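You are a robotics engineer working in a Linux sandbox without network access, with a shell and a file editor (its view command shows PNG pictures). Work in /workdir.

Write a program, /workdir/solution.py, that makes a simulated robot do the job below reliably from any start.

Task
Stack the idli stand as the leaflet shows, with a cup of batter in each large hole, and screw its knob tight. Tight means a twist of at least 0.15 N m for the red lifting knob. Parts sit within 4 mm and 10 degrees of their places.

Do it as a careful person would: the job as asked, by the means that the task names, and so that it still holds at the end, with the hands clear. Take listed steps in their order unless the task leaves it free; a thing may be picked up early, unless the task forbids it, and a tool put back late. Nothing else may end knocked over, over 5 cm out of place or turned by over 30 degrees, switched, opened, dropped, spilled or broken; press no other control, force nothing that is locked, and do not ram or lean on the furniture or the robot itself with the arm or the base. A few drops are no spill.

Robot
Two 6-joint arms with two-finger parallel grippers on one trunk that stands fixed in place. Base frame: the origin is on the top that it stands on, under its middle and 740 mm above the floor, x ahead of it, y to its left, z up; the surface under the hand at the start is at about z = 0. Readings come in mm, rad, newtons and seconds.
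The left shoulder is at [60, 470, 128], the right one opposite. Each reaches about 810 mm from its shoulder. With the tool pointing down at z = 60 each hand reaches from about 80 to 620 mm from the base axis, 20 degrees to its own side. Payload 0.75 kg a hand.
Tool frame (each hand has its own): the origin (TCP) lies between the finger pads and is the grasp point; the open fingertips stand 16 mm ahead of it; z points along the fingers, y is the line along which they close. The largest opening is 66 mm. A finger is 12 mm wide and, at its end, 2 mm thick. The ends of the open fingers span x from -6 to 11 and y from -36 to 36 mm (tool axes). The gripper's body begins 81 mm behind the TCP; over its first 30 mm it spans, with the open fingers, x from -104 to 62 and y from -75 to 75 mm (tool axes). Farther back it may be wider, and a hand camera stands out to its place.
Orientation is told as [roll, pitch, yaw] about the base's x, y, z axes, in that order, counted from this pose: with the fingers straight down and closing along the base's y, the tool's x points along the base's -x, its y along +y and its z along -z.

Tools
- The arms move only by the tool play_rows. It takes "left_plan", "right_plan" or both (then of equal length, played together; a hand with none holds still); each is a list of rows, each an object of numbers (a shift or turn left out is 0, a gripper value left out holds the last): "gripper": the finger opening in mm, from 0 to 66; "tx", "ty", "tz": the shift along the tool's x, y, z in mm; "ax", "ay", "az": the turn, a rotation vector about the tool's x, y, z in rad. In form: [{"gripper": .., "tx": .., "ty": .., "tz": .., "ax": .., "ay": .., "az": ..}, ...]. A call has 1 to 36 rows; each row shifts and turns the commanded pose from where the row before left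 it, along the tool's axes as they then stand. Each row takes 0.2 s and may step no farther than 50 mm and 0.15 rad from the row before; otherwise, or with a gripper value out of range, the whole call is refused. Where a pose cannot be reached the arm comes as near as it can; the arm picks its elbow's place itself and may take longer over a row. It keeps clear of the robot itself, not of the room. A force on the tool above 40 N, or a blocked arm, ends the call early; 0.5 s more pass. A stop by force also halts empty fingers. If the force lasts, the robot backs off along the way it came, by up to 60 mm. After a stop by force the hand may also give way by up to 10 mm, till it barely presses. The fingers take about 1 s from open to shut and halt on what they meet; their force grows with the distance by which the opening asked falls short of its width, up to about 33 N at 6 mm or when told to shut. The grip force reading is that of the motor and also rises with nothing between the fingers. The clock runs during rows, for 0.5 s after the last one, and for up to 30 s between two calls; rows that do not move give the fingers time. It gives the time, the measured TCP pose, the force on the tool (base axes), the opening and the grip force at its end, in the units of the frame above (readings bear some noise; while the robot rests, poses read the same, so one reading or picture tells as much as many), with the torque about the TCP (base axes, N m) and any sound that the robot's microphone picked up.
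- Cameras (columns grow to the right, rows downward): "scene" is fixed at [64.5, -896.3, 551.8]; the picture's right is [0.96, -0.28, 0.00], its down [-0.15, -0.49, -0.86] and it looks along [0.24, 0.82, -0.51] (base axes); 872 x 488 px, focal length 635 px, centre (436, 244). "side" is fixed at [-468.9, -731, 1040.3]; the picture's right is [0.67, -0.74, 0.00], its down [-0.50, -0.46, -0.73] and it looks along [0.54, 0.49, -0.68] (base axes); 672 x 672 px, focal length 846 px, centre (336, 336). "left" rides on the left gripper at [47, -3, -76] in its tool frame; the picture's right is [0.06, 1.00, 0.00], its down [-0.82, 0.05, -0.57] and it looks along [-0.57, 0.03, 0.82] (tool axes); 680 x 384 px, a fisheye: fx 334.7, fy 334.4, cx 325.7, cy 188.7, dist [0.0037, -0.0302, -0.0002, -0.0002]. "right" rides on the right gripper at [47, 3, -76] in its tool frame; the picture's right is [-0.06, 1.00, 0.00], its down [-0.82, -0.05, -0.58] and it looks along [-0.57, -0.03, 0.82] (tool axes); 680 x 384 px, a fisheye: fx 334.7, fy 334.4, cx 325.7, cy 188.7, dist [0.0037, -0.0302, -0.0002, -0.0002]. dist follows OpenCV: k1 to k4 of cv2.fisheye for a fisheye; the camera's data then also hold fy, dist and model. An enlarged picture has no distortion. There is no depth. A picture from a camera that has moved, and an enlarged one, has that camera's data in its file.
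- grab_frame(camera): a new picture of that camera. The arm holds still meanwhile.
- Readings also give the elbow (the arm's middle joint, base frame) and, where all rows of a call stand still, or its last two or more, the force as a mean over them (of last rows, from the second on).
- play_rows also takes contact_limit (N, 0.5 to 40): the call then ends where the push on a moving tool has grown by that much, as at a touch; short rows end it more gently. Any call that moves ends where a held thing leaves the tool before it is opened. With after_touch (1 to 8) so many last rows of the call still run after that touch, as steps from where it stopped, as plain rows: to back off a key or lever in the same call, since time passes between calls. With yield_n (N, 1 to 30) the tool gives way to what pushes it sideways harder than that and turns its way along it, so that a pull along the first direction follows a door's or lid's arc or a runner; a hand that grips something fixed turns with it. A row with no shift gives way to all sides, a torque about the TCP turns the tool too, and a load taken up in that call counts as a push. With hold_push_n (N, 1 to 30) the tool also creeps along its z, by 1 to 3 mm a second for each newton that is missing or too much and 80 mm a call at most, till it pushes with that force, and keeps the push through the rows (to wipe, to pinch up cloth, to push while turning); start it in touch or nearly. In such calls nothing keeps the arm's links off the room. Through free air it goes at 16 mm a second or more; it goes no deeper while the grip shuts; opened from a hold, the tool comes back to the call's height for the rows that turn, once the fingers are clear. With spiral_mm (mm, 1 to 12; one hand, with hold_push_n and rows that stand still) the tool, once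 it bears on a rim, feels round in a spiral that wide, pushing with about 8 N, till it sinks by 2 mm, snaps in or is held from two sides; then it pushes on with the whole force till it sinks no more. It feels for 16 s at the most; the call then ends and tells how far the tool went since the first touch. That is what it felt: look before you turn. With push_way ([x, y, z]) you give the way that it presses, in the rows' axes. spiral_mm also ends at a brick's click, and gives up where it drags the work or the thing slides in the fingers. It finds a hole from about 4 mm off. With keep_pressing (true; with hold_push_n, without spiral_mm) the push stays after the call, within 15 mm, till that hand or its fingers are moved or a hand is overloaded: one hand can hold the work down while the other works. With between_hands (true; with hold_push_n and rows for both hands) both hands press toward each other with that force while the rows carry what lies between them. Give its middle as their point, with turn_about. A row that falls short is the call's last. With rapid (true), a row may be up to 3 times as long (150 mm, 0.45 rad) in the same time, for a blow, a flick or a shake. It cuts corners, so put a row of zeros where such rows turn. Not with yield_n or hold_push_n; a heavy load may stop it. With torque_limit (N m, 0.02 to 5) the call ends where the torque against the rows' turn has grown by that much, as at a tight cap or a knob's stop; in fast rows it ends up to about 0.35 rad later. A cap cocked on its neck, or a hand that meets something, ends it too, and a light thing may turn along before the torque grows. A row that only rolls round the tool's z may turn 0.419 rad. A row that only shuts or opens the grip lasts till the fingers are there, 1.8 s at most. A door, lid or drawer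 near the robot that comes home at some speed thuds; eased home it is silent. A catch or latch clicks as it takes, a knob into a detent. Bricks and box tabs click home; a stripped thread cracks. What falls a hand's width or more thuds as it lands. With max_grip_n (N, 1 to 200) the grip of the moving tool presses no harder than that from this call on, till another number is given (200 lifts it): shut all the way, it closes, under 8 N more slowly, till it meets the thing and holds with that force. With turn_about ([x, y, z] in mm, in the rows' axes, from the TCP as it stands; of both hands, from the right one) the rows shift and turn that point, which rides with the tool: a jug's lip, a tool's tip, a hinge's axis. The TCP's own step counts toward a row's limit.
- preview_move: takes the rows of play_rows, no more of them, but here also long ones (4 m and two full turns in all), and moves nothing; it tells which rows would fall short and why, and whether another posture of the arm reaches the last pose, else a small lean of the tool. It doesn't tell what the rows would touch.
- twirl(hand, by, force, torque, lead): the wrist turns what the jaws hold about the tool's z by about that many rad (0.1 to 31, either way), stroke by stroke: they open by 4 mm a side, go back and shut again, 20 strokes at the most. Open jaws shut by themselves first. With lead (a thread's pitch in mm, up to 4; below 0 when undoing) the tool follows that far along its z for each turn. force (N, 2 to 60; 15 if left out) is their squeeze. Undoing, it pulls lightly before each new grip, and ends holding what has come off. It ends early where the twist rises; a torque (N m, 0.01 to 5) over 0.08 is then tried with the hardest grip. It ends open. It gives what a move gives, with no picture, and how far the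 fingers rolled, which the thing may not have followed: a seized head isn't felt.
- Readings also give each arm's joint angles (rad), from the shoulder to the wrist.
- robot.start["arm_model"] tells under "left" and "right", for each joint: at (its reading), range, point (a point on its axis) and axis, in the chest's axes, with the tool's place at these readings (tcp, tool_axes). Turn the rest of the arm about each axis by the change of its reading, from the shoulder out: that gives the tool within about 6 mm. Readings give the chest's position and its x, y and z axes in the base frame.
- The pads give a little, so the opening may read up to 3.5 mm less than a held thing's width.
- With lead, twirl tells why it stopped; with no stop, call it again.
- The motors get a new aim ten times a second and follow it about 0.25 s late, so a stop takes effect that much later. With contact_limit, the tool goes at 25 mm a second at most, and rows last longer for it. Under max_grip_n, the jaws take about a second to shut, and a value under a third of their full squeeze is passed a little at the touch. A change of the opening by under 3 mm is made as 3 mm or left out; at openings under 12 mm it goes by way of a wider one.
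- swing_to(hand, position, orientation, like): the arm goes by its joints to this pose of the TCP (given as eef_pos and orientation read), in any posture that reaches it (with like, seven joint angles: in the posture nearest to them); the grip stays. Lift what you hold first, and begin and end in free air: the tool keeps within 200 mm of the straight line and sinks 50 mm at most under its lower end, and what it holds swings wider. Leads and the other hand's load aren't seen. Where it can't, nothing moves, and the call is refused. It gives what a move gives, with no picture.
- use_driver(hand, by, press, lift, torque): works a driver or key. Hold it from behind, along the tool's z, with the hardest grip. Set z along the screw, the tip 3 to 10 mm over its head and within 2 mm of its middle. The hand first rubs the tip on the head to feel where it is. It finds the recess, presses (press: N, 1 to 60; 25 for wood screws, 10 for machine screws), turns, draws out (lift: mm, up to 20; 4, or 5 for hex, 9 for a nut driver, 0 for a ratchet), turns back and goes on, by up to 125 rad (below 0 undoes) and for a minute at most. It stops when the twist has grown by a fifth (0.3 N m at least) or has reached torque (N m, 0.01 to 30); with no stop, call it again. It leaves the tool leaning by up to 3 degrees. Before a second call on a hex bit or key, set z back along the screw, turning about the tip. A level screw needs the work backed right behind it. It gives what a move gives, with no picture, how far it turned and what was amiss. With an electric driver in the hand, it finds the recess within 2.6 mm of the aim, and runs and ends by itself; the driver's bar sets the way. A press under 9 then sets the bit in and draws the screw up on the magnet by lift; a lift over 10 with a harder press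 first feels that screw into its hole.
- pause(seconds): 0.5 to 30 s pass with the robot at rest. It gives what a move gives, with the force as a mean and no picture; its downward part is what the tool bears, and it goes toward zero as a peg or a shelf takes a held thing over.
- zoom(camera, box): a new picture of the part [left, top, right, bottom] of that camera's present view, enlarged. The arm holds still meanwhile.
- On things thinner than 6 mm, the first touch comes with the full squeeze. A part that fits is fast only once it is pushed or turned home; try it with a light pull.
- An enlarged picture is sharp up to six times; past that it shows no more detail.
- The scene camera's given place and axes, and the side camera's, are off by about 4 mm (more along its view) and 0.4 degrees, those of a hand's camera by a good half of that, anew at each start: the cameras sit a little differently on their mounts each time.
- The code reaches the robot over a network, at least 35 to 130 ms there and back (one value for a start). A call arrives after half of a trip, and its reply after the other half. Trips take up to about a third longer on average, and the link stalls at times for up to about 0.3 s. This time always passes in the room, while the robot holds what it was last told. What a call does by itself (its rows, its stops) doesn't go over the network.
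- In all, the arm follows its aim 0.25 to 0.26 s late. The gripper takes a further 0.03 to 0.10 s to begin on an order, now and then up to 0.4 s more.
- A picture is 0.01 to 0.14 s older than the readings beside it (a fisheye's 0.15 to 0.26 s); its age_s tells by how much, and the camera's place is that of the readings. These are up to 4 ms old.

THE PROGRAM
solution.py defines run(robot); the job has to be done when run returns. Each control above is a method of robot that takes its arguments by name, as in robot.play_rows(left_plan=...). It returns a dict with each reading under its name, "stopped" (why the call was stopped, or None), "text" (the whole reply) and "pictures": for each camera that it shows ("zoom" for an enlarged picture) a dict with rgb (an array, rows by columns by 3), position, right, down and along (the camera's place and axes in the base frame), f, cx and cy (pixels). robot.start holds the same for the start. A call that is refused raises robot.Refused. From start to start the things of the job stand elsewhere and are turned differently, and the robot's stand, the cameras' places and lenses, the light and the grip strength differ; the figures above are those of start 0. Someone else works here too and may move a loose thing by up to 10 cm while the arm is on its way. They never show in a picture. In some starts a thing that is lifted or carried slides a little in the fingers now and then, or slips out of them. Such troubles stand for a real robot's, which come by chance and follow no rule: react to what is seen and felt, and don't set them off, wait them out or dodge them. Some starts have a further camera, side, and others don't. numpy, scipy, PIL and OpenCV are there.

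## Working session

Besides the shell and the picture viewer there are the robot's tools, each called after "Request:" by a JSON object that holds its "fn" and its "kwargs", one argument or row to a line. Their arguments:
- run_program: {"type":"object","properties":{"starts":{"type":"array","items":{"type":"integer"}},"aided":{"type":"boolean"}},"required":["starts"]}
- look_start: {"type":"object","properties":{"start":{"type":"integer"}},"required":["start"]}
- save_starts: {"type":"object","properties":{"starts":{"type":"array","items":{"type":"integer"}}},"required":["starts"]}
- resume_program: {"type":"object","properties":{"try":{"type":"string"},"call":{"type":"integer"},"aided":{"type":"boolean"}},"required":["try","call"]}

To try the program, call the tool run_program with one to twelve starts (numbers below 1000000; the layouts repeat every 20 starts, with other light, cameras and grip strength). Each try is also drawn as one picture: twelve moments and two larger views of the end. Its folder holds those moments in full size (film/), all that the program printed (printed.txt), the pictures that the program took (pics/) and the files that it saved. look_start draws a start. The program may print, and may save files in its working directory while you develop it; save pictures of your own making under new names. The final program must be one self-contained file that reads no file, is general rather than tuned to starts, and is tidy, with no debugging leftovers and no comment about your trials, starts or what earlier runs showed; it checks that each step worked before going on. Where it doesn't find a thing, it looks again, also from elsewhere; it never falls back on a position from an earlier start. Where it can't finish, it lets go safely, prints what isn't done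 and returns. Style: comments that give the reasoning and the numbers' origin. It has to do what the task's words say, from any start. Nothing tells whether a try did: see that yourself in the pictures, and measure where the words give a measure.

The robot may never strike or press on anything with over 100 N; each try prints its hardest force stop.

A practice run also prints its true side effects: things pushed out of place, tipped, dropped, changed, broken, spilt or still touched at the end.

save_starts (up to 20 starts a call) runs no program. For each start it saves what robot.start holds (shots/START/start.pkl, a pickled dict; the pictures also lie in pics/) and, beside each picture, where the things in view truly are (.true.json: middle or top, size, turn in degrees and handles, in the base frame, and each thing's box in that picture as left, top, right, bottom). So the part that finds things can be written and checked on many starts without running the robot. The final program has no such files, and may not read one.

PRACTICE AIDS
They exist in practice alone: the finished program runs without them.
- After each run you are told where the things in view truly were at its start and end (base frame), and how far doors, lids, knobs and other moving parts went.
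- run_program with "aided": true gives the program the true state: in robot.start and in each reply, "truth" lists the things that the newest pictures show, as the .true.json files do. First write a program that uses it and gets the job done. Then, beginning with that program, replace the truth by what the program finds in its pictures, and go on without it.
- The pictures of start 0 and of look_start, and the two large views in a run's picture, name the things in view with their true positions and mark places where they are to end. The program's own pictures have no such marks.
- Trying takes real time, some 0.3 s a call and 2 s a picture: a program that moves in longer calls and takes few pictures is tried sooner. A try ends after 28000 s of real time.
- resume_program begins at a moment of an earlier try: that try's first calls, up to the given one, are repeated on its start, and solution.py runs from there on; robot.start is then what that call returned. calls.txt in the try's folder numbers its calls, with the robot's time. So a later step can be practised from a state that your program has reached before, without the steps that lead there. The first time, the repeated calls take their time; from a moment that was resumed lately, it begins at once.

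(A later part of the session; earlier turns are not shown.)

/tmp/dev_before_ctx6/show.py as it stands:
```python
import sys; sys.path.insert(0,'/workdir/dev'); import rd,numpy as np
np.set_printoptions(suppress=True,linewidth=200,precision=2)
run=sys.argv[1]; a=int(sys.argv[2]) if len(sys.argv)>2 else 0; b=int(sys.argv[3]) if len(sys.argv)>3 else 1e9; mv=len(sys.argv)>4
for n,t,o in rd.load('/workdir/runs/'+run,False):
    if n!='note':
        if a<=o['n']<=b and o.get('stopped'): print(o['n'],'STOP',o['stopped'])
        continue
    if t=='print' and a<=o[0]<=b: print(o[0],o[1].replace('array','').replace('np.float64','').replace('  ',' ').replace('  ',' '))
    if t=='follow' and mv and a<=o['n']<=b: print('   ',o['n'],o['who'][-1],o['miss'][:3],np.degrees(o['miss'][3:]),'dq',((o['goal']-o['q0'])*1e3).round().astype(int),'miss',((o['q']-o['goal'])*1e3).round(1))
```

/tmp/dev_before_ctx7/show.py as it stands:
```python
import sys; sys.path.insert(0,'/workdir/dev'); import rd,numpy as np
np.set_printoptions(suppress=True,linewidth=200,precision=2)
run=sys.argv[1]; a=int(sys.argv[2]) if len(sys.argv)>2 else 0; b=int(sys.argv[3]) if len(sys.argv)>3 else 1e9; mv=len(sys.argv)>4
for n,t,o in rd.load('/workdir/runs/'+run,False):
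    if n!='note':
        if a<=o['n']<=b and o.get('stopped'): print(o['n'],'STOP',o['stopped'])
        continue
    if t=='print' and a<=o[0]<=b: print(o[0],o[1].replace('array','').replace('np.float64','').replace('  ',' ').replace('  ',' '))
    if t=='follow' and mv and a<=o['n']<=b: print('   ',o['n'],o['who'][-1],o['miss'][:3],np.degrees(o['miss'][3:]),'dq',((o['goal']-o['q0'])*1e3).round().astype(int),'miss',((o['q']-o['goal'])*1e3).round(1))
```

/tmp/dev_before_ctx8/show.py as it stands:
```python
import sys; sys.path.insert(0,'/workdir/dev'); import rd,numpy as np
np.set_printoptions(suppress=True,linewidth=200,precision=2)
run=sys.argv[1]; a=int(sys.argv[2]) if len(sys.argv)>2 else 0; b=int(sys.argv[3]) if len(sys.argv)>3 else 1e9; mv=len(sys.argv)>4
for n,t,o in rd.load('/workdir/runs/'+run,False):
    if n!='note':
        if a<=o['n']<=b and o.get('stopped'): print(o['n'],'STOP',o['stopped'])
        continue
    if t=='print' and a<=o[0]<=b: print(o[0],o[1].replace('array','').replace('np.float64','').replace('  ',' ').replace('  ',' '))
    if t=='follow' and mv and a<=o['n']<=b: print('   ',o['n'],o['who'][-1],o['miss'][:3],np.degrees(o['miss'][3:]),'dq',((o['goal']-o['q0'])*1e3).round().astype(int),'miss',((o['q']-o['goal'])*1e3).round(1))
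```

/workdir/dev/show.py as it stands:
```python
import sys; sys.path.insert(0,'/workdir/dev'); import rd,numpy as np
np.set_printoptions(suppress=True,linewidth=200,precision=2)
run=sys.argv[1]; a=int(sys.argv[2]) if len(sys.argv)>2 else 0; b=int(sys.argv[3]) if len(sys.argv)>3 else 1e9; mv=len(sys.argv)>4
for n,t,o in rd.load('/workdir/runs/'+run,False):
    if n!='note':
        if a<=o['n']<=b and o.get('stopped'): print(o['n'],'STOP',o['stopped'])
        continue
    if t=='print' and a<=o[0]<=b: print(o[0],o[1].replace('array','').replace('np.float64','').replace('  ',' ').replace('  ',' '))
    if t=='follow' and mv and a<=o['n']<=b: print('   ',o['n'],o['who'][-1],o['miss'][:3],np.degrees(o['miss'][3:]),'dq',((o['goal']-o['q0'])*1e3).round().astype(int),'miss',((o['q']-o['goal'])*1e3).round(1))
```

Request:
{"fn": "run_program", "kwargs": {
  "starts": [41,42,44,51,52,53,54,55,56,57,58,59]
}}

```text
start 41: the program ran to its end; ended at 1344 s after 603 calls; force stops 0; side effects: none; picture: runs/020_start41/film.png
truly, at the start (base frame, mm): idli stand base middle [384.0, 9.0, 82.0], turned -92.0 degrees; idli cup middle [249.0, 474.0, 19.0], turned -93.0 degrees; idli cup middle [245.0, 382.0, 19.0], turned -93.0 degrees; idli cup middle [240.0, 290.0, 19.0], turned -93.0 degrees; idli cup middle [236.0, 198.0, 19.0], turned -93.0 degrees; black spacer middle [242.0, -150.0, 18.0], turned -89.0 degrees; holed idli plate middle [415.0, -207.0, 13.0], turned -89.0 degrees; idli cup middle [354.0, 469.0, 19.0], turned -93.0 degrees; idli cup middle [349.0, 377.0, 19.0], turned -93.0 degrees; idli cup middle [345.0, 286.0, 19.0], turned -93.0 degrees; idli cup middle [341.0, 194.0, 19.0], turned -93.0 degrees; black spacer middle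 [242.0, -205.0, 18.0], turned -89.0 degrees; holed idli plate middle [282.0, -396.0, 13.0], turned -89.0 degrees; idli cup middle [459.0, 465.0, 19.0], turned -93.0 degrees; idli cup middle [454.0, 373.0, 19.0], turned -93.0 degrees; idli cup middle [450.0, 281.0, 19.0], turned -93.0 degrees
truly, at the end (base frame, mm): idli stand base middle [222.0, -2.0, 82.0], turned -73.0 degrees; idli cup middle [200.0, -48.0, 109.0], turned -142.0 degrees; idli cup middle [246.0, 42.0, 65.0], turned 116.0 degrees; idli cup middle [245.0, 43.0, 22.0], turned 141.0 degrees; idli cup middle [267.0, -25.0, 22.0], turned 122.0 degrees; black spacer middle [222.0, -2.0, 51.0], turned 30.0 degrees; holed idli plate middle [222.0, -2.0, 73.0], turned -73.0 degrees; idli cup middle [245.0, 43.0, 109.0], turned -76.0 degrees; idli cup middle [178.0, 22.0, 65.0], turned -11.0 degrees; idli cup middle [267.0, -26.0, 65.0], turned -76.0 degrees; idli cup middle [199.0, -46.0, 22.0], turned 92.0 degrees; black spacer middle [223.0, -2.0, 95.0], turned 35.0 degrees; holed idli plate middle [222.0, -2.0, 117.0], turned -72.0 degrees; idli cup middle [177.0, 21.0, 109.0], turned -6.0 degrees; idli cup middle [267.0, -24.0, 109.0], turned 56.0 degrees; idli cup middle [199.0, -46.0, 65.0], turned 61.0 degrees
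Done: the stand is stacked and its knob is tight.

start 42: the program ran to its end; ended at 1361 s after 618 calls; force stops 0; side effects: none; picture: runs/020_start42/film.png
truly, at the start (base frame, mm): idli stand base middle [407.0, 6.0, 82.0], turned -96.0 degrees; idli cup middle [250.0, 470.0, 19.0], turned -93.0 degrees; idli cup middle [245.0, 378.0, 19.0], turned -93.0 degrees; idli cup middle [240.0, 286.0, 19.0], turned -93.0 degrees; idli cup middle [235.0, 194.0, 19.0], turned -93.0 degrees; black spacer middle [239.0, -167.0, 18.0], turned -88.0 degrees; holed idli plate middle [414.0, -220.0, 13.0], turned -88.0 degrees; idli cup middle [355.0, 465.0, 19.0], turned -93.0 degrees; idli cup middle [350.0, 373.0, 19.0], turned -93.0 degrees; idli cup middle [345.0, 281.0, 19.0], turned -93.0 degrees; idli cup middle [340.0, 189.0, 19.0], turned -93.0 degrees; black spacer middle [241.0, -221.0, 18.0], turned -88.0 degrees; holed idli plate middle [284.0, -412.0, 13.0], turned -88.0 degrees; idli cup middle [459.0, 459.0, 19.0], turned -93.0 degrees; idli cup middle [455.0, 367.0, 19.0], turned -93.0 degrees; idli cup middle [450.0, 275.0, 19.0], turned -93.0 degrees
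truly, at the end (base frame, mm): idli stand base middle [209.0, 1.0, 82.0], turned -71.0 degrees; idli cup middle [187.0, -44.0, 109.0], turned -143.0 degrees; idli cup middle [230.0, 47.0, 65.0], turned 121.0 degrees; idli cup middle [230.0, 47.0, 22.0], turned 140.0 degrees; idli cup middle [254.0, -20.0, 22.0], turned 128.0 degrees; black spacer middle [209.0, 1.0, 51.0], turned 47.0 degrees; holed idli plate middle [208.0, 1.0, 73.0], turned -71.0 degrees; idli cup middle [229.0, 48.0, 109.0], turned -69.0 degrees; idli cup middle [162.0, 24.0, 65.0], turned -4.0 degrees; idli cup middle [253.0, -21.0, 65.0], turned -69.0 degrees; idli cup middle [187.0, -45.0, 22.0], turned 98.0 degrees; black spacer middle [208.0, 1.0, 95.0], turned 49.0 degrees; holed idli plate middle [208.0, 1.0, 117.0], turned -70.0 degrees; idli cup middle [162.0, 22.0, 109.0], turned -5.0 degrees; idli cup middle [254.0, -20.0, 109.0], turned 59.0 degrees; idli cup middle [186.0, -44.0, 65.0], turned 68.0 degrees
Setback at cup 4 of tier 1: the cup was no longer where it had been seen
Done: the stand is stacked and its knob is tight.

start 44: the program ran to its end; ended at 1331 s after 616 calls; force stops 0; side effects: none; picture: runs/020_start44/film.png
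truly, at the start (base frame, mm): idli stand base middle [372.0, 42.0, 82.0], turned -91.0 degrees; idli cup middle [242.0, 501.0, 19.0], turned -90.0 degrees; idli cup middle [242.0, 409.0, 19.0], turned -90.0 degrees; idli cup middle [243.0, 317.0, 19.0], turned -90.0 degrees; idli cup middle [244.0, 225.0, 19.0], turned -90.0 degrees; black spacer middle [253.0, -124.0, 18.0], turned -93.0 degrees; holed idli plate middle [423.0, -192.0, 13.0], turned -93.0 degrees; idli cup middle [347.0, 502.0, 19.0], turned -90.0 degrees; idli cup middle [347.0, 410.0, 19.0], turned -90.0 degrees; idli cup middle [348.0, 318.0, 19.0], turned -90.0 degrees; idli cup middle [349.0, 226.0, 19.0], turned -90.0 degrees; black spacer middle [251.0, -179.0, 18.0], turned -93.0 degrees; holed idli plate middle [279.0, -372.0, 13.0], turned -93.0 degrees; idli cup middle [452.0, 503.0, 19.0], turned -90.0 degrees; idli cup middle [452.0, 411.0, 19.0], turned -90.0 degrees; idli cup middle [453.0, 319.0, 19.0], turned -90.0 degrees
truly, at the end (base frame, mm): idli stand base middle [220.0, 9.0, 82.0], turned -71.0 degrees; idli cup middle [267.0, -12.0, 109.0], turned 24.0 degrees; idli cup middle [174.0, 31.0, 65.0], turned 29.0 degrees; idli cup middle [175.0, 31.0, 22.0], turned 31.0 degrees; idli cup middle [198.0, -37.0, 22.0], turned -54.0 degrees; black spacer middle [221.0, 9.0, 51.0], turned -98.0 degrees; holed idli plate middle [220.0, 9.0, 73.0], turned -71.0 degrees; idli cup middle [174.0, 30.0, 109.0], turned -112.0 degrees; idli cup middle [242.0, 55.0, 65.0], turned -157.0 degrees; idli cup middle [198.0, -36.0, 65.0], turned 108.0 degrees; idli cup middle [265.0, -13.0, 22.0], turned 90.0 degrees; black spacer middle [220.0, 9.0, 95.0], turned 33.0 degrees; holed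 idli plate middle [220.0, 9.0, 117.0], turned -70.0 degrees; idli cup middle [241.0, 55.0, 109.0], turned -163.0 degrees; idli cup middle [198.0, -37.0, 109.0], turned -37.0 degrees; idli cup middle [265.0, -14.0, 65.0], turned 90.0 degrees
Setback at the plate of tier 2: stopped in row 8 (right hand): the held thing left the tool; the commanded pose is now the measured one
Setback at the plate of tier 2: the plate is not in its place
Done: the stand is stacked and its knob is tight.

start 51: the program ran to its end; ended at 1362 s after 618 calls; force stops 0; side effects: none; picture: runs/020_start51/film.png
truly, at the start (base frame, mm): idli stand base middle [397.0, -3.0, 82.0], turned -92.0 degrees; idli cup middle [236.0, 452.0, 19.0], turned -88.0 degrees; idli cup middle [239.0, 360.0, 19.0], turned -88.0 degrees; idli cup middle [242.0, 268.0, 19.0], turned -88.0 degrees; idli cup middle [244.0, 176.0, 19.0], turned -88.0 degrees; black spacer middle [238.0, -159.0, 18.0], turned -88.0 degrees; holed idli plate middle [414.0, -212.0, 13.0], turned -88.0 degrees; idli cup middle [341.0, 455.0, 19.0], turned -88.0 degrees; idli cup middle [344.0, 363.0, 19.0], turned -88.0 degrees; idli cup middle [346.0, 272.0, 19.0], turned -88.0 degrees; idli cup middle [349.0, 180.0, 19.0], turned -88.0 degrees; black spacer middle [241.0, -214.0, 18.0], turned -88.0 degrees; holed idli plate middle [285.0, -405.0, 13.0], turned -88.0 degrees; idli cup middle [446.0, 459.0, 19.0], turned -88.0 degrees; idli cup middle [449.0, 367.0, 19.0], turned -88.0 degrees; idli cup middle [451.0, 275.0, 19.0], turned -88.0 degrees
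truly, at the end (base frame, mm): idli stand base middle [220.0, -1.0, 82.0], turned -68.0 degrees; idli cup middle [173.0, 19.0, 65.0], turned 137.0 degrees; idli cup middle [199.0, -47.0, 65.0], turned 106.0 degrees; idli cup middle [173.0, 19.0, 109.0], turned 95.0 degrees; idli cup middle [266.0, -21.0, 22.0], turned 143.0 degrees; black spacer middle [220.0, -2.0, 51.0], turned 45.0 degrees; holed idli plate middle [219.0, -1.0, 73.0], turned -69.0 degrees; idli cup middle [267.0, -22.0, 109.0], turned 62.0 degrees; idli cup middle [240.0, 45.0, 109.0], turned 17.0 degrees; idli cup middle [173.0, 18.0, 22.0], turned -8.0 degrees; idli cup middle [201.0, -48.0, 22.0], turned 95.0 degrees; black spacer middle [220.0, -2.0, 95.0], turned 46.0 degrees; holed idli plate middle [219.0, -1.0, 117.0], turned -69.0 degrees; idli cup middle [199.0, -48.0, 109.0], turned -176.0 degrees; idli cup middle [240.0, 45.0, 65.0], turned 142.0 degrees; idli cup middle [265.0, -21.0, 65.0], turned -115.0 degrees
Done: the stand is stacked and its knob is tight.

start 52: the program ran to its end; ended at 1292 s after 589 calls; force stops 0; side effects: none; picture: runs/020_start52/film.png
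truly, at the start (base frame, mm): idli stand base middle [359.0, -1.0, 82.0], turned -98.0 degrees; idli cup middle [262.0, 453.0, 19.0], turned -90.0 degrees; idli cup middle [262.0, 361.0, 19.0], turned -90.0 degrees; idli cup middle [262.0, 269.0, 19.0], turned -90.0 degrees; idli cup middle [262.0, 177.0, 19.0], turned -90.0 degrees; black spacer middle [261.0, -165.0, 18.0], turned -90.0 degrees; holed idli plate middle [435.0, -224.0, 13.0], turned -90.0 degrees; idli cup middle [367.0, 453.0, 19.0], turned -90.0 degrees; idli cup middle [367.0, 361.0, 19.0], turned -90.0 degrees; idli cup middle [367.0, 269.0, 19.0], turned -90.0 degrees; idli cup middle [367.0, 177.0, 19.0], turned -90.0 degrees; black spacer middle [262.0, -220.0, 18.0], turned -90.0 degrees; holed idli plate middle [300.0, -412.0, 13.0], turned -90.0 degrees; idli cup middle [472.0, 453.0, 19.0], turned -90.0 degrees; idli cup middle [472.0, 361.0, 19.0], turned -90.0 degrees; idli cup middle [472.0, 269.0, 19.0], turned -90.0 degrees
truly, at the end (base frame, mm): idli stand base middle [217.0, -5.0, 82.0], turned -76.0 degrees; idli cup middle [192.0, -49.0, 109.0], turned -146.0 degrees; idli cup middle [190.0, -49.0, 65.0], turned 98.0 degrees; idli cup middle [242.0, 38.0, 22.0], turned 141.0 degrees; idli cup middle [261.0, -31.0, 22.0], turned 122.0 degrees; holed idli plate middle [217.0, -5.0, 73.0], turned -76.0 degrees; idli cup middle [242.0, 38.0, 109.0], turned -68.0 degrees; idli cup middle [173.0, 21.0, 65.0], turned -11.0 degrees; idli cup middle [174.0, 20.0, 22.0], turned -9.0 degrees; idli cup middle [192.0, -49.0, 22.0], turned 99.0 degrees; holed idli plate middle [217.0, -5.0, 117.0], turned -75.0 degrees; idli cup middle [173.0, 20.0, 109.0], turned -11.0 degrees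; idli cup middle [261.0, -30.0, 109.0], turned 63.0 degrees; idli cup middle [243.0, 38.0, 65.0], turned 141.0 degrees; idli cup middle [260.0, -31.0, 65.0], turned -179.0 degrees; black spacer middle [218.0, -5.0, 139.0], turned 86.0 degrees
Done: the stand is stacked and its knob is tight.

start 53: the program ran to its end; ended at 1982 s after 1043 calls; force stops 0; side effects: none; picture: runs/020_start53/film.png
truly, at the start (base frame, mm): idli stand base middle [394.0, -52.0, 82.0], turned -84.0 degrees; idli cup middle [241.0, 401.0, 19.0], turned -87.0 degrees; idli cup middle [247.0, 309.0, 19.0], turned -87.0 degrees; idli cup middle [252.0, 218.0, 19.0], turned -87.0 degrees; idli cup middle [257.0, 126.0, 19.0], turned -87.0 degrees; black spacer middle [242.0, -222.0, 18.0], turned -87.0 degrees; holed idli plate middle [418.0, -272.0, 13.0], turned -87.0 degrees; idli cup middle [346.0, 407.0, 19.0], turned -87.0 degrees; idli cup middle [351.0, 315.0, 19.0], turned -87.0 degrees; idli cup middle [357.0, 224.0, 19.0], turned -87.0 degrees; idli cup middle [362.0, 132.0, 19.0], turned -87.0 degrees; black spacer middle [245.0, -277.0, 18.0], turned -87.0 degrees; holed idli plate middle [293.0, -467.0, 13.0], turned -87.0 degrees; idli cup middle [451.0, 413.0, 19.0], turned -87.0 degrees; idli cup middle [456.0, 321.0, 19.0], turned -87.0 degrees; idli cup middle [461.0, 229.0, 19.0], turned -87.0 degrees
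truly, at the end (base frame, mm): idli stand base middle [201.0, -24.0, 82.0], turned -74.0 degrees; idli cup middle [246.0, 414.0, 19.0], turned -82.0 degrees; idli cup middle [244.0, -50.0, 66.0], turned -72.0 degrees; idli cup middle [245.0, -49.0, 22.0], turned 94.0 degrees; idli cup middle [257.0, 126.0, 19.0], turned -87.0 degrees; black spacer middle [201.0, -24.0, 52.0], turned 33.0 degrees; holed idli plate middle [201.0, -24.0, 74.0], turned 103.0 degrees; idli cup middle [346.0, 407.0, 19.0], turned -87.0 degrees; idli cup middle [228.0, 20.0, 66.0], turned 143.0 degrees; idli cup middle [157.0, 0.0, 22.0], turned 9.0 degrees; idli cup middle [177.0, -68.0, 22.0], turned -58.0 degrees; black spacer middle [202.0, -24.0, 96.0], turned 25.0 degrees; holed idli plate middle [293.0, -467.0, 13.0], turned -87.0 degrees; idli cup middle [451.0, 413.0, 19.0], turned -87.0 degrees; idli cup middle [158.0, 2.0, 66.0], turned -3.0 degrees; idli cup middle [174.0, -67.0, 66.0], turned 50.0 degrees
Setback at cup 2 of tier 2: stopped in row 15 (left hand): the held thing left the tool; the commanded pose is now the measured one
Setback at cup 2 of tier 2: the cup is not in its place
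Setback at cup 3 of tier 2: stopped in row 20 (left hand): the held thing left the tool; the commanded pose is now the measured one
Setback at cup 3 of tier 2: the cup is not in its place
Setback at cup 3 of tier 2: stopped in row 10 (left hand): the held thing left the tool; the commanded pose is now the measured one
Setback at cup 3 of tier 2: the cup is not in its place
Setback at cup 3 of tier 2: stopped in row 11 (left hand): the held thing left the tool; the commanded pose is now the measured one
Setback at cup 3 of tier 2: the cup is not in its place
Setback at cup 3 of tier 2: stopped in row 16 (left hand): the held thing left the tool; the commanded pose is now the measured one
Setback at cup 3 of tier 2: the cup is not in its place
Setback at the plate of tier 3: right hand out of reach, approached as far as the arm can
Setback at the plate of tier 3: right hand out of reach, approached as far as the arm can
Setback at the plate of tier 3: right hand out of reach, approached as far as the arm can
Setback at the plate of tier 3: right hand out of reach, approached as far as the arm can
Setback at the plate of tier 3: right hand out of reach, approached as far as the arm can
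Setback at the plate of tier 3: right hand out of reach, approached as far as the arm can
Setback at the plate of tier 3: right hand out of reach, approached as far as the arm can
Setback at the plate of tier 3: right hand out of reach, approached as far as the arm can
Setback at the plate of tier 3: right hand out of reach, approached as far as the arm can
Setback at the plate of tier 3: right hand out of reach, approached as far as the arm can
Setback at the plate of tier 3: right hand out of reach, approached as far as the arm can
Setback at the plate of tier 3: right hand out of reach, approached as far as the arm can
Not done: the plate of tier 3 and all that follows, as it failed 12 times.

start 54: the program ran to its end; ended at 1340 s after 608 calls; force stops 0; side effects: none; picture: runs/020_start54/film.png
truly, at the start (base frame, mm): idli stand base middle [407.0, -50.0, 82.0], turned -97.0 degrees; idli cup middle [249.0, 400.0, 19.0], turned -90.0 degrees; idli cup middle [250.0, 308.0, 19.0], turned -90.0 degrees; idli cup middle [250.0, 216.0, 19.0], turned -90.0 degrees; idli cup middle [251.0, 124.0, 19.0], turned -90.0 degrees; black spacer middle [254.0, -208.0, 18.0], turned -93.0 degrees; holed idli plate middle [423.0, -278.0, 13.0], turned -93.0 degrees; idli cup middle [354.0, 401.0, 19.0], turned -90.0 degrees; idli cup middle [355.0, 309.0, 19.0], turned -90.0 degrees; idli cup middle [355.0, 217.0, 19.0], turned -90.0 degrees; idli cup middle [356.0, 125.0, 19.0], turned -90.0 degrees; black spacer middle [251.0, -263.0, 18.0], turned -93.0 degrees; holed idli plate middle [277.0, -456.0, 13.0], turned -93.0 degrees; idli cup middle [459.0, 402.0, 19.0], turned -90.0 degrees; idli cup middle [460.0, 310.0, 19.0], turned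 -90.0 degrees; idli cup middle [460.0, 218.0, 19.0], turned -90.0 degrees
truly, at the end (base frame, mm): idli stand base middle [209.0, -25.0, 82.0], turned -78.0 degrees; idli cup middle [179.0, -67.0, 109.0], turned -138.0 degrees; idli cup middle [181.0, -69.0, 65.0], turned -72.0 degrees; idli cup middle [236.0, 18.0, 22.0], turned 144.0 degrees; idli cup middle [252.0, -52.0, 22.0], turned 120.0 degrees; black spacer middle [208.0, -25.0, 51.0], turned 43.0 degrees; holed idli plate middle [209.0, -25.0, 73.0], turned 102.0 degrees; idli cup middle [238.0, 16.0, 109.0], turned -66.0 degrees; idli cup middle [166.0, 2.0, 65.0], turned -15.0 degrees; idli cup middle [166.0, 2.0, 22.0], turned -13.0 degrees; idli cup middle [182.0, -68.0, 22.0], turned 89.0 degrees; black spacer middle [209.0, -26.0, 95.0], turned 26.0 degrees; holed idli plate middle [209.0, -25.0, 117.0], turned -171.0 degrees; idli cup middle [167.0, 5.0, 109.0], turned -20.0 degrees; idli cup middle [250.0, -55.0, 109.0], turned 52.0 degrees; idli cup middle [238.0, 17.0, 65.0], turned 145.0 degrees
Done: the stand is stacked and its knob is tight.

start 55: the program ran to its end; ended at 1379 s after 607 calls; force stops 0; side effects: none; picture: runs/020_start55/film.png
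truly, at the start (base frame, mm): idli stand base middle [396.0, -3.0, 82.0], turned -90.0 degrees; idli cup middle [262.0, 453.0, 19.0], turned -90.0 degrees; idli cup middle [262.0, 361.0, 19.0], turned -90.0 degrees; idli cup middle [262.0, 269.0, 19.0], turned -90.0 degrees; idli cup middle [262.0, 177.0, 19.0], turned -90.0 degrees; black spacer middle [236.0, -188.0, 18.0], turned -86.0 degrees; holed idli plate middle [413.0, -237.0, 13.0], turned -86.0 degrees; idli cup middle [367.0, 453.0, 19.0], turned -90.0 degrees; idli cup middle [367.0, 361.0, 19.0], turned -90.0 degrees; idli cup middle [367.0, 269.0, 19.0], turned -90.0 degrees; idli cup middle [367.0, 177.0, 19.0], turned -90.0 degrees; black spacer middle [240.0, -243.0, 18.0], turned -86.0 degrees; holed idli plate middle [289.0, -432.0, 13.0], turned -86.0 degrees; idli cup middle [472.0, 453.0, 19.0], turned -90.0 degrees; idli cup middle [472.0, 361.0, 19.0], turned -90.0 degrees; idli cup middle [472.0, 269.0, 19.0], turned -90.0 degrees
truly, at the end (base frame, mm): idli stand base middle [214.0, 2.0, 82.0], turned -67.0 degrees; idli cup middle [261.0, -15.0, 109.0], turned 21.0 degrees; idli cup middle [260.0, -18.0, 65.0], turned 88.0 degrees; idli cup middle [166.0, 20.0, 22.0], turned 35.0 degrees; idli cup middle [195.0, -45.0, 22.0], turned -44.0 degrees; holed idli plate middle [214.0, 2.0, 73.0], turned -67.0 degrees; idli cup middle [166.0, 19.0, 109.0], turned -87.0 degrees; idli cup middle [233.0, 49.0, 65.0], turned -159.0 degrees; idli cup middle [232.0, 50.0, 22.0], turned -140.0 degrees; idli cup middle [260.0, -17.0, 22.0], turned 88.0 degrees; holed idli plate middle [214.0, 2.0, 117.0], turned -155.0 degrees; idli cup middle [231.0, 50.0, 109.0], turned -164.0 degrees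; idli cup middle [196.0, -45.0, 109.0], turned -28.0 degrees; idli cup middle [194.0, -44.0, 65.0], turned -80.0 degrees; black spacer middle [214.0, 2.0, 139.0], turned 90.0 degrees; steel washer middle [214.0, 2.0, 154.0], turned -77.0 degrees
Done: the stand is stacked and its knob is tight.

start 56: the program ran to its end; ended at 910 s after 391 calls; force stops 0; side effects: none; picture: runs/020_start56/film.png
truly, at the start (base frame, mm): idli stand base middle [393.0, -41.0, 82.0], turned -84.0 degrees; idli cup middle [259.0, 407.0, 19.0], turned -90.0 degrees; idli cup middle [258.0, 315.0, 19.0], turned -90.0 degrees; idli cup middle [258.0, 223.0, 19.0], turned -90.0 degrees; idli cup middle [258.0, 131.0, 19.0], turned -90.0 degrees; black spacer middle [253.0, -206.0, 18.0], turned -89.0 degrees; holed idli plate middle [428.0, -262.0, 13.0], turned -89.0 degrees; idli cup middle [364.0, 407.0, 19.0], turned -90.0 degrees; idli cup middle [363.0, 315.0, 19.0], turned -90.0 degrees; idli cup middle [363.0, 223.0, 19.0], turned -90.0 degrees; idli cup middle [363.0, 131.0, 19.0], turned -90.0 degrees; black spacer middle [255.0, -261.0, 18.0], turned -89.0 degrees; holed idli plate middle [296.0, -452.0, 13.0], turned -89.0 degrees; idli cup middle [469.0, 407.0, 19.0], turned -90.0 degrees; idli cup middle [468.0, 315.0, 19.0], turned -90.0 degrees; idli cup middle [468.0, 223.0, 19.0], turned -90.0 degrees
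truly, at the end (base frame, mm): idli stand base middle [294.0, -19.0, 82.0], turned -80.0 degrees; idli cup middle [259.0, 407.0, 19.0], turned -90.0 degrees; idli cup middle [258.0, 315.0, 19.0], turned -90.0 degrees; idli cup middle [258.0, 223.0, 19.0], turned -90.0 degrees; idli cup middle [258.0, 131.0, 19.0], turned -90.0 degrees; black spacer middle [253.0, -206.0, 18.0], turned -89.0 degrees; holed idli plate middle [428.0, -262.0, 13.0], turned -89.0 degrees; idli cup middle [364.0, 407.0, 19.0], turned -90.0 degrees; idli cup middle [363.0, 315.0, 19.0], turned -90.0 degrees; idli cup middle [363.0, 223.0, 19.0], turned -90.0 degrees; idli cup middle [363.0, 131.0, 19.0], turned -90.0 degrees; black spacer middle [255.0, -261.0, 18.0], turned -89.0 degrees; holed idli plate middle [296.0, -452.0, 13.0], turned -89.0 degrees; idli cup middle [469.0, 407.0, 19.0], turned -90.0 degrees; idli cup middle [468.0, 315.0, 19.0], turned -90.0 degrees; idli cup middle [468.0, 223.0, 19.0], turned -90.0 degrees
Setback at calibrating at the stand: the left hand cannot reach [232. -17. 155.]
Setback at calibrating at the stand: the left hand cannot reach [232. -17. 155.]
Setback at calibrating at the stand: the left hand cannot reach [232. -17. 155.]
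Setback at calibrating at the stand: the left hand cannot reach [232. -17. 155.]
Setback at calibrating at the stand: the left hand cannot reach [232. -17. 155.]
Setback at calibrating at the stand: the left hand cannot reach [232. -17. 155.]
Setback at calibrating at the stand: the left hand cannot reach [232. -17. 155.]
Setback at calibrating at the stand: the left hand cannot reach [232. -17. 155.]
Setback at calibrating at the stand: the left hand cannot reach [232. -17. 155.]
Setback at calibrating at the stand: the left hand cannot reach [232. -17. 155.]
Setback at calibrating at the stand: the left hand cannot reach [232. -17. 155.]
Setback at calibrating at the stand: the left hand cannot reach [232. -17. 155.]
Not done: calibrating at the stand and all that follows, as it failed 12 times.

start 57: the program ran to its end; ended at 3963 s after 1908 calls; force stops 0; side effects: none; picture: runs/020_start57/film.png
truly, at the start (base frame, mm): idli stand base middle [375.0, -2.0, 82.0], turned -90.0 degrees; idli cup middle [251.0, 457.0, 19.0], turned -88.0 degrees; idli cup middle [254.0, 365.0, 19.0], turned -88.0 degrees; idli cup middle [256.0, 273.0, 19.0], turned -88.0 degrees; idli cup middle [259.0, 181.0, 19.0], turned -88.0 degrees; black spacer middle [256.0, -170.0, 18.0], turned -90.0 degrees; holed idli plate middle [429.0, -230.0, 13.0], turned -90.0 degrees; idli cup middle [356.0, 460.0, 19.0], turned -88.0 degrees; idli cup middle [359.0, 368.0, 19.0], turned -88.0 degrees; idli cup middle [361.0, 276.0, 19.0], turned -88.0 degrees; idli cup middle [364.0, 184.0, 19.0], turned -88.0 degrees; black spacer middle [256.0, -225.0, 18.0], turned -90.0 degrees; holed idli plate middle [293.0, -417.0, 13.0], turned -90.0 degrees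; idli cup middle [461.0, 463.0, 19.0], turned -88.0 degrees; idli cup middle [463.0, 371.0, 19.0], turned -88.0 degrees; idli cup middle [466.0, 279.0, 19.0], turned -88.0 degrees
truly, at the end (base frame, mm): idli stand base middle [215.0, -3.0, 82.0], turned -74.0 degrees; idli cup middle [258.0, -28.0, 109.0], turned 26.0 degrees; idli cup middle [258.0, -29.0, 65.0], turned -74.0 degrees; idli cup middle [171.0, 22.0, 22.0], turned 29.0 degrees; idli cup middle [190.0, -47.0, 22.0], turned -62.0 degrees; black spacer middle [215.0, -3.0, 51.0], turned 31.0 degrees; holed idli plate middle [214.0, -3.0, 73.0], turned -76.0 degrees; idli cup middle [170.0, 22.0, 65.0], turned -15.0 degrees; idli cup middle [239.0, 41.0, 65.0], turned 142.0 degrees; idli cup middle [240.0, 41.0, 22.0], turned -146.0 degrees; idli cup middle [259.0, -28.0, 22.0], turned 89.0 degrees; black spacer middle [215.0, -4.0, 95.0], turned 35.0 degrees; holed idli plate middle [215.0, -3.0, 117.0], turned -75.0 degrees; idli cup middle [240.0, 40.0, 109.0], turned -20.0 degrees; idli cup middle [170.0, 22.0, 109.0], turned 52.0 degrees; idli cup middle [188.0, -47.0, 65.0], turned 76.0 degrees
Setback at cup 1 of tier 3: the cup was no longer where it had been seen
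Setback at cup 1 of tier 3: the cup was no longer where it had been seen
Setback at cup 1 of tier 3: the cup was no longer where it had been seen
Setback at cup 1 of tier 3: the cup was no longer where it had been seen
Setback at cup 1 of tier 3: the cup was no longer where it had been seen
Setback at cup 3 of tier 3: the cup was no longer where it had been seen
Setback at cup 3 of tier 3: the fallen cup was no longer where it had been seen
Setback at cup 3 of tier 3: the cup was no longer where it had been seen
Setback at cup 3 of tier 3: the cup was no longer where it had been seen
Setback at cup 3 of tier 3: the fallen cup was no longer where it had been seen
Setback at cup 3 of tier 3: the fallen cup was no longer where it had been seen
Setback at cup 3 of tier 3: the cup was no longer where it had been seen
Setback at cup 3 of tier 3: the cup was no longer where it had been seen
Setback at cup 3 of tier 3: the cup was no longer where it had been seen
Setback at cup 4 of tier 3: the cup was no longer where it had been seen
Setback at cup 4 of tier 3: the fallen cup was no longer where it had been seen
Setback at cup 4 of tier 3: the cup was no longer where it had been seen
Setback at cup 4 of tier 3: the fallen cup was no longer where it had been seen
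Done: the stand is stacked and its knob is tight.

start 58: the program ran to its end; ended at 1397 s after 631 calls; force stops 0; side effects: none; picture: runs/020_start58/film.png
truly, at the start (base frame, mm): idli stand base middle [404.0, -8.0, 82.0], turned -81.0 degrees; idli cup middle [250.0, 444.0, 19.0], turned -89.0 degrees; idli cup middle [251.0, 352.0, 19.0], turned -89.0 degrees; idli cup middle [253.0, 260.0, 19.0], turned -89.0 degrees; idli cup middle [254.0, 168.0, 19.0], turned -89.0 degrees; black spacer middle [233.0, -183.0, 18.0], turned -86.0 degrees; holed idli plate middle [410.0, -230.0, 13.0], turned -86.0 degrees; idli cup middle [355.0, 445.0, 19.0], turned -89.0 degrees; idli cup middle [356.0, 353.0, 19.0], turned -89.0 degrees; idli cup middle [358.0, 261.0, 19.0], turned -89.0 degrees; idli cup middle [359.0, 169.0, 19.0], turned -89.0 degrees; black spacer middle [237.0, -238.0, 18.0], turned -86.0 degrees; holed idli plate middle [288.0, -427.0, 13.0], turned -86.0 degrees; idli cup middle [460.0, 447.0, 19.0], turned -89.0 degrees; idli cup middle [461.0, 355.0, 19.0], turned -89.0 degrees; idli cup middle [463.0, 263.0, 19.0], turned -89.0 degrees
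truly, at the end (base frame, mm): idli stand base middle [217.0, 3.0, 82.0], turned -69.0 degrees; idli cup middle [195.0, -42.0, 109.0], turned -36.0 degrees; idli cup middle [238.0, 49.0, 109.0], turned 24.0 degrees; idli cup middle [171.0, 23.0, 22.0], turned 32.0 degrees; idli cup middle [197.0, -43.0, 22.0], turned -58.0 degrees; black spacer middle [217.0, 2.0, 51.0], turned 37.0 degrees; holed idli plate middle [217.0, 3.0, 73.0], turned -70.0 degrees; idli cup middle [262.0, -18.0, 109.0], turned 25.0 degrees; idli cup middle [170.0, 25.0, 65.0], turned 31.0 degrees; idli cup middle [237.0, 50.0, 22.0], turned -129.0 degrees; idli cup middle [263.0, -18.0, 22.0], turned 92.0 degrees; black spacer middle [217.0, 3.0, 95.0], turned 39.0 degrees; holed idli plate middle [217.0, 3.0, 117.0], turned -70.0 degrees; idli cup middle [170.0, 25.0, 109.0], turned -90.0 degrees; idli cup middle [238.0, 49.0, 65.0], turned -161.0 degrees; idli cup middle [263.0, -19.0, 65.0], turned 92.0 degrees
Done: the stand is stacked and its knob is tight.

start 59: the program ran to its end; ended at 1397 s after 643 calls; force stops 0; side effects: none; picture: runs/020_start59/film.png
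truly, at the start (base frame, mm): idli stand base middle [382.0, 50.0, 82.0], turned -90.0 degrees; idli cup middle [236.0, 490.0, 19.0], turned -89.0 degrees; idli cup middle [238.0, 398.0, 19.0], turned -89.0 degrees; idli cup middle [240.0, 306.0, 19.0], turned -89.0 degrees; idli cup middle [242.0, 214.0, 19.0], turned -89.0 degrees; black spacer middle [233.0, -131.0, 18.0], turned -85.0 degrees; holed idli plate middle [411.0, -175.0, 13.0], turned -85.0 degrees; idli cup middle [341.0, 493.0, 19.0], turned -89.0 degrees; idli cup middle [343.0, 401.0, 19.0], turned -89.0 degrees; idli cup middle [345.0, 309.0, 19.0], turned -89.0 degrees; idli cup middle [347.0, 217.0, 19.0], turned -89.0 degrees; black spacer middle [238.0, -186.0, 18.0], turned -85.0 degrees; holed idli plate middle [292.0, -374.0, 13.0], turned -85.0 degrees; idli cup middle [446.0, 495.0, 19.0], turned -89.0 degrees; idli cup middle [448.0, 403.0, 19.0], turned -89.0 degrees; idli cup middle [450.0, 311.0, 19.0], turned -89.0 degrees
truly, at the end (base frame, mm): idli stand base middle [227.0, -6.0, 82.0], turned -77.0 degrees; idli cup middle [269.0, -33.0, 109.0], turned 21.0 degrees; idli cup middle [184.0, 22.0, 65.0], turned 25.0 degrees; idli cup middle [184.0, 20.0, 22.0], turned 32.0 degrees; idli cup middle [200.0, -48.0, 22.0], turned -65.0 degrees; black spacer middle [227.0, -5.0, 51.0], turned -103.0 degrees; holed idli plate middle [227.0, -5.0, 73.0], turned -168.0 degrees; idli cup middle [184.0, 22.0, 109.0], turned -114.0 degrees; idli cup middle [254.0, 37.0, 65.0], turned -155.0 degrees; idli cup middle [200.0, -49.0, 65.0], turned 107.0 degrees; idli cup middle [270.0, -32.0, 22.0], turned 87.0 degrees; black spacer middle [227.0, -6.0, 95.0], turned 33.0 degrees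; holed idli plate middle [227.0, -5.0, 117.0], turned -78.0 degrees; idli cup middle [254.0, 37.0, 109.0], turned -172.0 degrees; idli cup middle [198.0, -48.0, 109.0], turned -43.0 degrees; idli cup middle [270.0, -33.0, 65.0], turned 84.0 degrees
Done: the stand is stacked and its knob is tight.
```

```bash
cd /workdir; python3 dev/show.py 020_start56 | head -40 | cut -c1-250
```

```text
50 groups cup []
50 groups spacer [(5, 234, -319), (4, 215, -210), (4, 225, -265)]
50 groups washer [(7, 456, -383)]
50 groups knob [(5, 469, -456)]
52 stand ((0.98), (0.86), ([-0.2, 0. , 0. , -0. , 0.1])) 0.0
52 spot [225. -18. 24.] 89.823 91.181
52 stand grip 16.602 20.013
55 stand ((0.77), (0.36), ([-5.1, 1.9, -0. , 0.1, -0.4])) 0.0
61 stand in hand ((0.93), (0.44), ([ 0.98, 0.98, -0.84, 0.01, 0.01, -0. ]))
69 stand ((0.93), (0.83), ([ 4.2, -2.3, 0. , -0. , 0.2])) 0.0
69 stand set [ 3.697 -1.673 0.  0. -0.  0.002]
71 circle ((0.87), (0.7), 0.0)
74 circle ((0.92), (0.63), (1.4))
76 circle ((0.92), (0.65), (1.3))
78 circle ((0.91), (0.71), (1.3))
81 circle ((0.96), (0.75), (0.4))
84 circle ((0.92), (0.59), (0.4))
87 circle ((0.92), (0.67), (0.8))
89 circle ((0.92), (0.72), (0.5))
92 circle ((0.27), (0.22), (1.0))
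93 Setback at calibrating at the stand: the left hand cannot reach [232. -17. 155.]
98 circle ((0.88), (0.69), 0.0)
101 circle ((0.91), (0.6), (0.8))
103 circle ((0.89), (0.63), (1.2))
105 circle ((0.94), (0.73), (0.9))
108 circle ((0.98), (0.77), (0.2))
111 circle ((0.89), (0.57), (0.5))
114 circle ((0.9), (0.65), (0.9))
116 circle ((0.94), (0.75), (0.5))
119 circle ((0.26), (0.21), (1.2))
120 Setback at calibrating at the stand: the left hand cannot reach [232. -17. 155.]
125 circle ((0.86), (0.68), 0.0)
128 circle ((0.92), (0.61), (0.8))
130 circle ((0.91), (0.64), (0.7))
132 circle ((0.94), (0.73), (0.9))
135 circle ((0.97), (0.76), (0.5))
138 circle ((0.85), (0.56), (0.7))
141 circle ((0.94), (0.68), (0.8))
143 circle ((0.93), (0.75), (0.4))
146 circle ((0.27), (0.22), (1.5))
```

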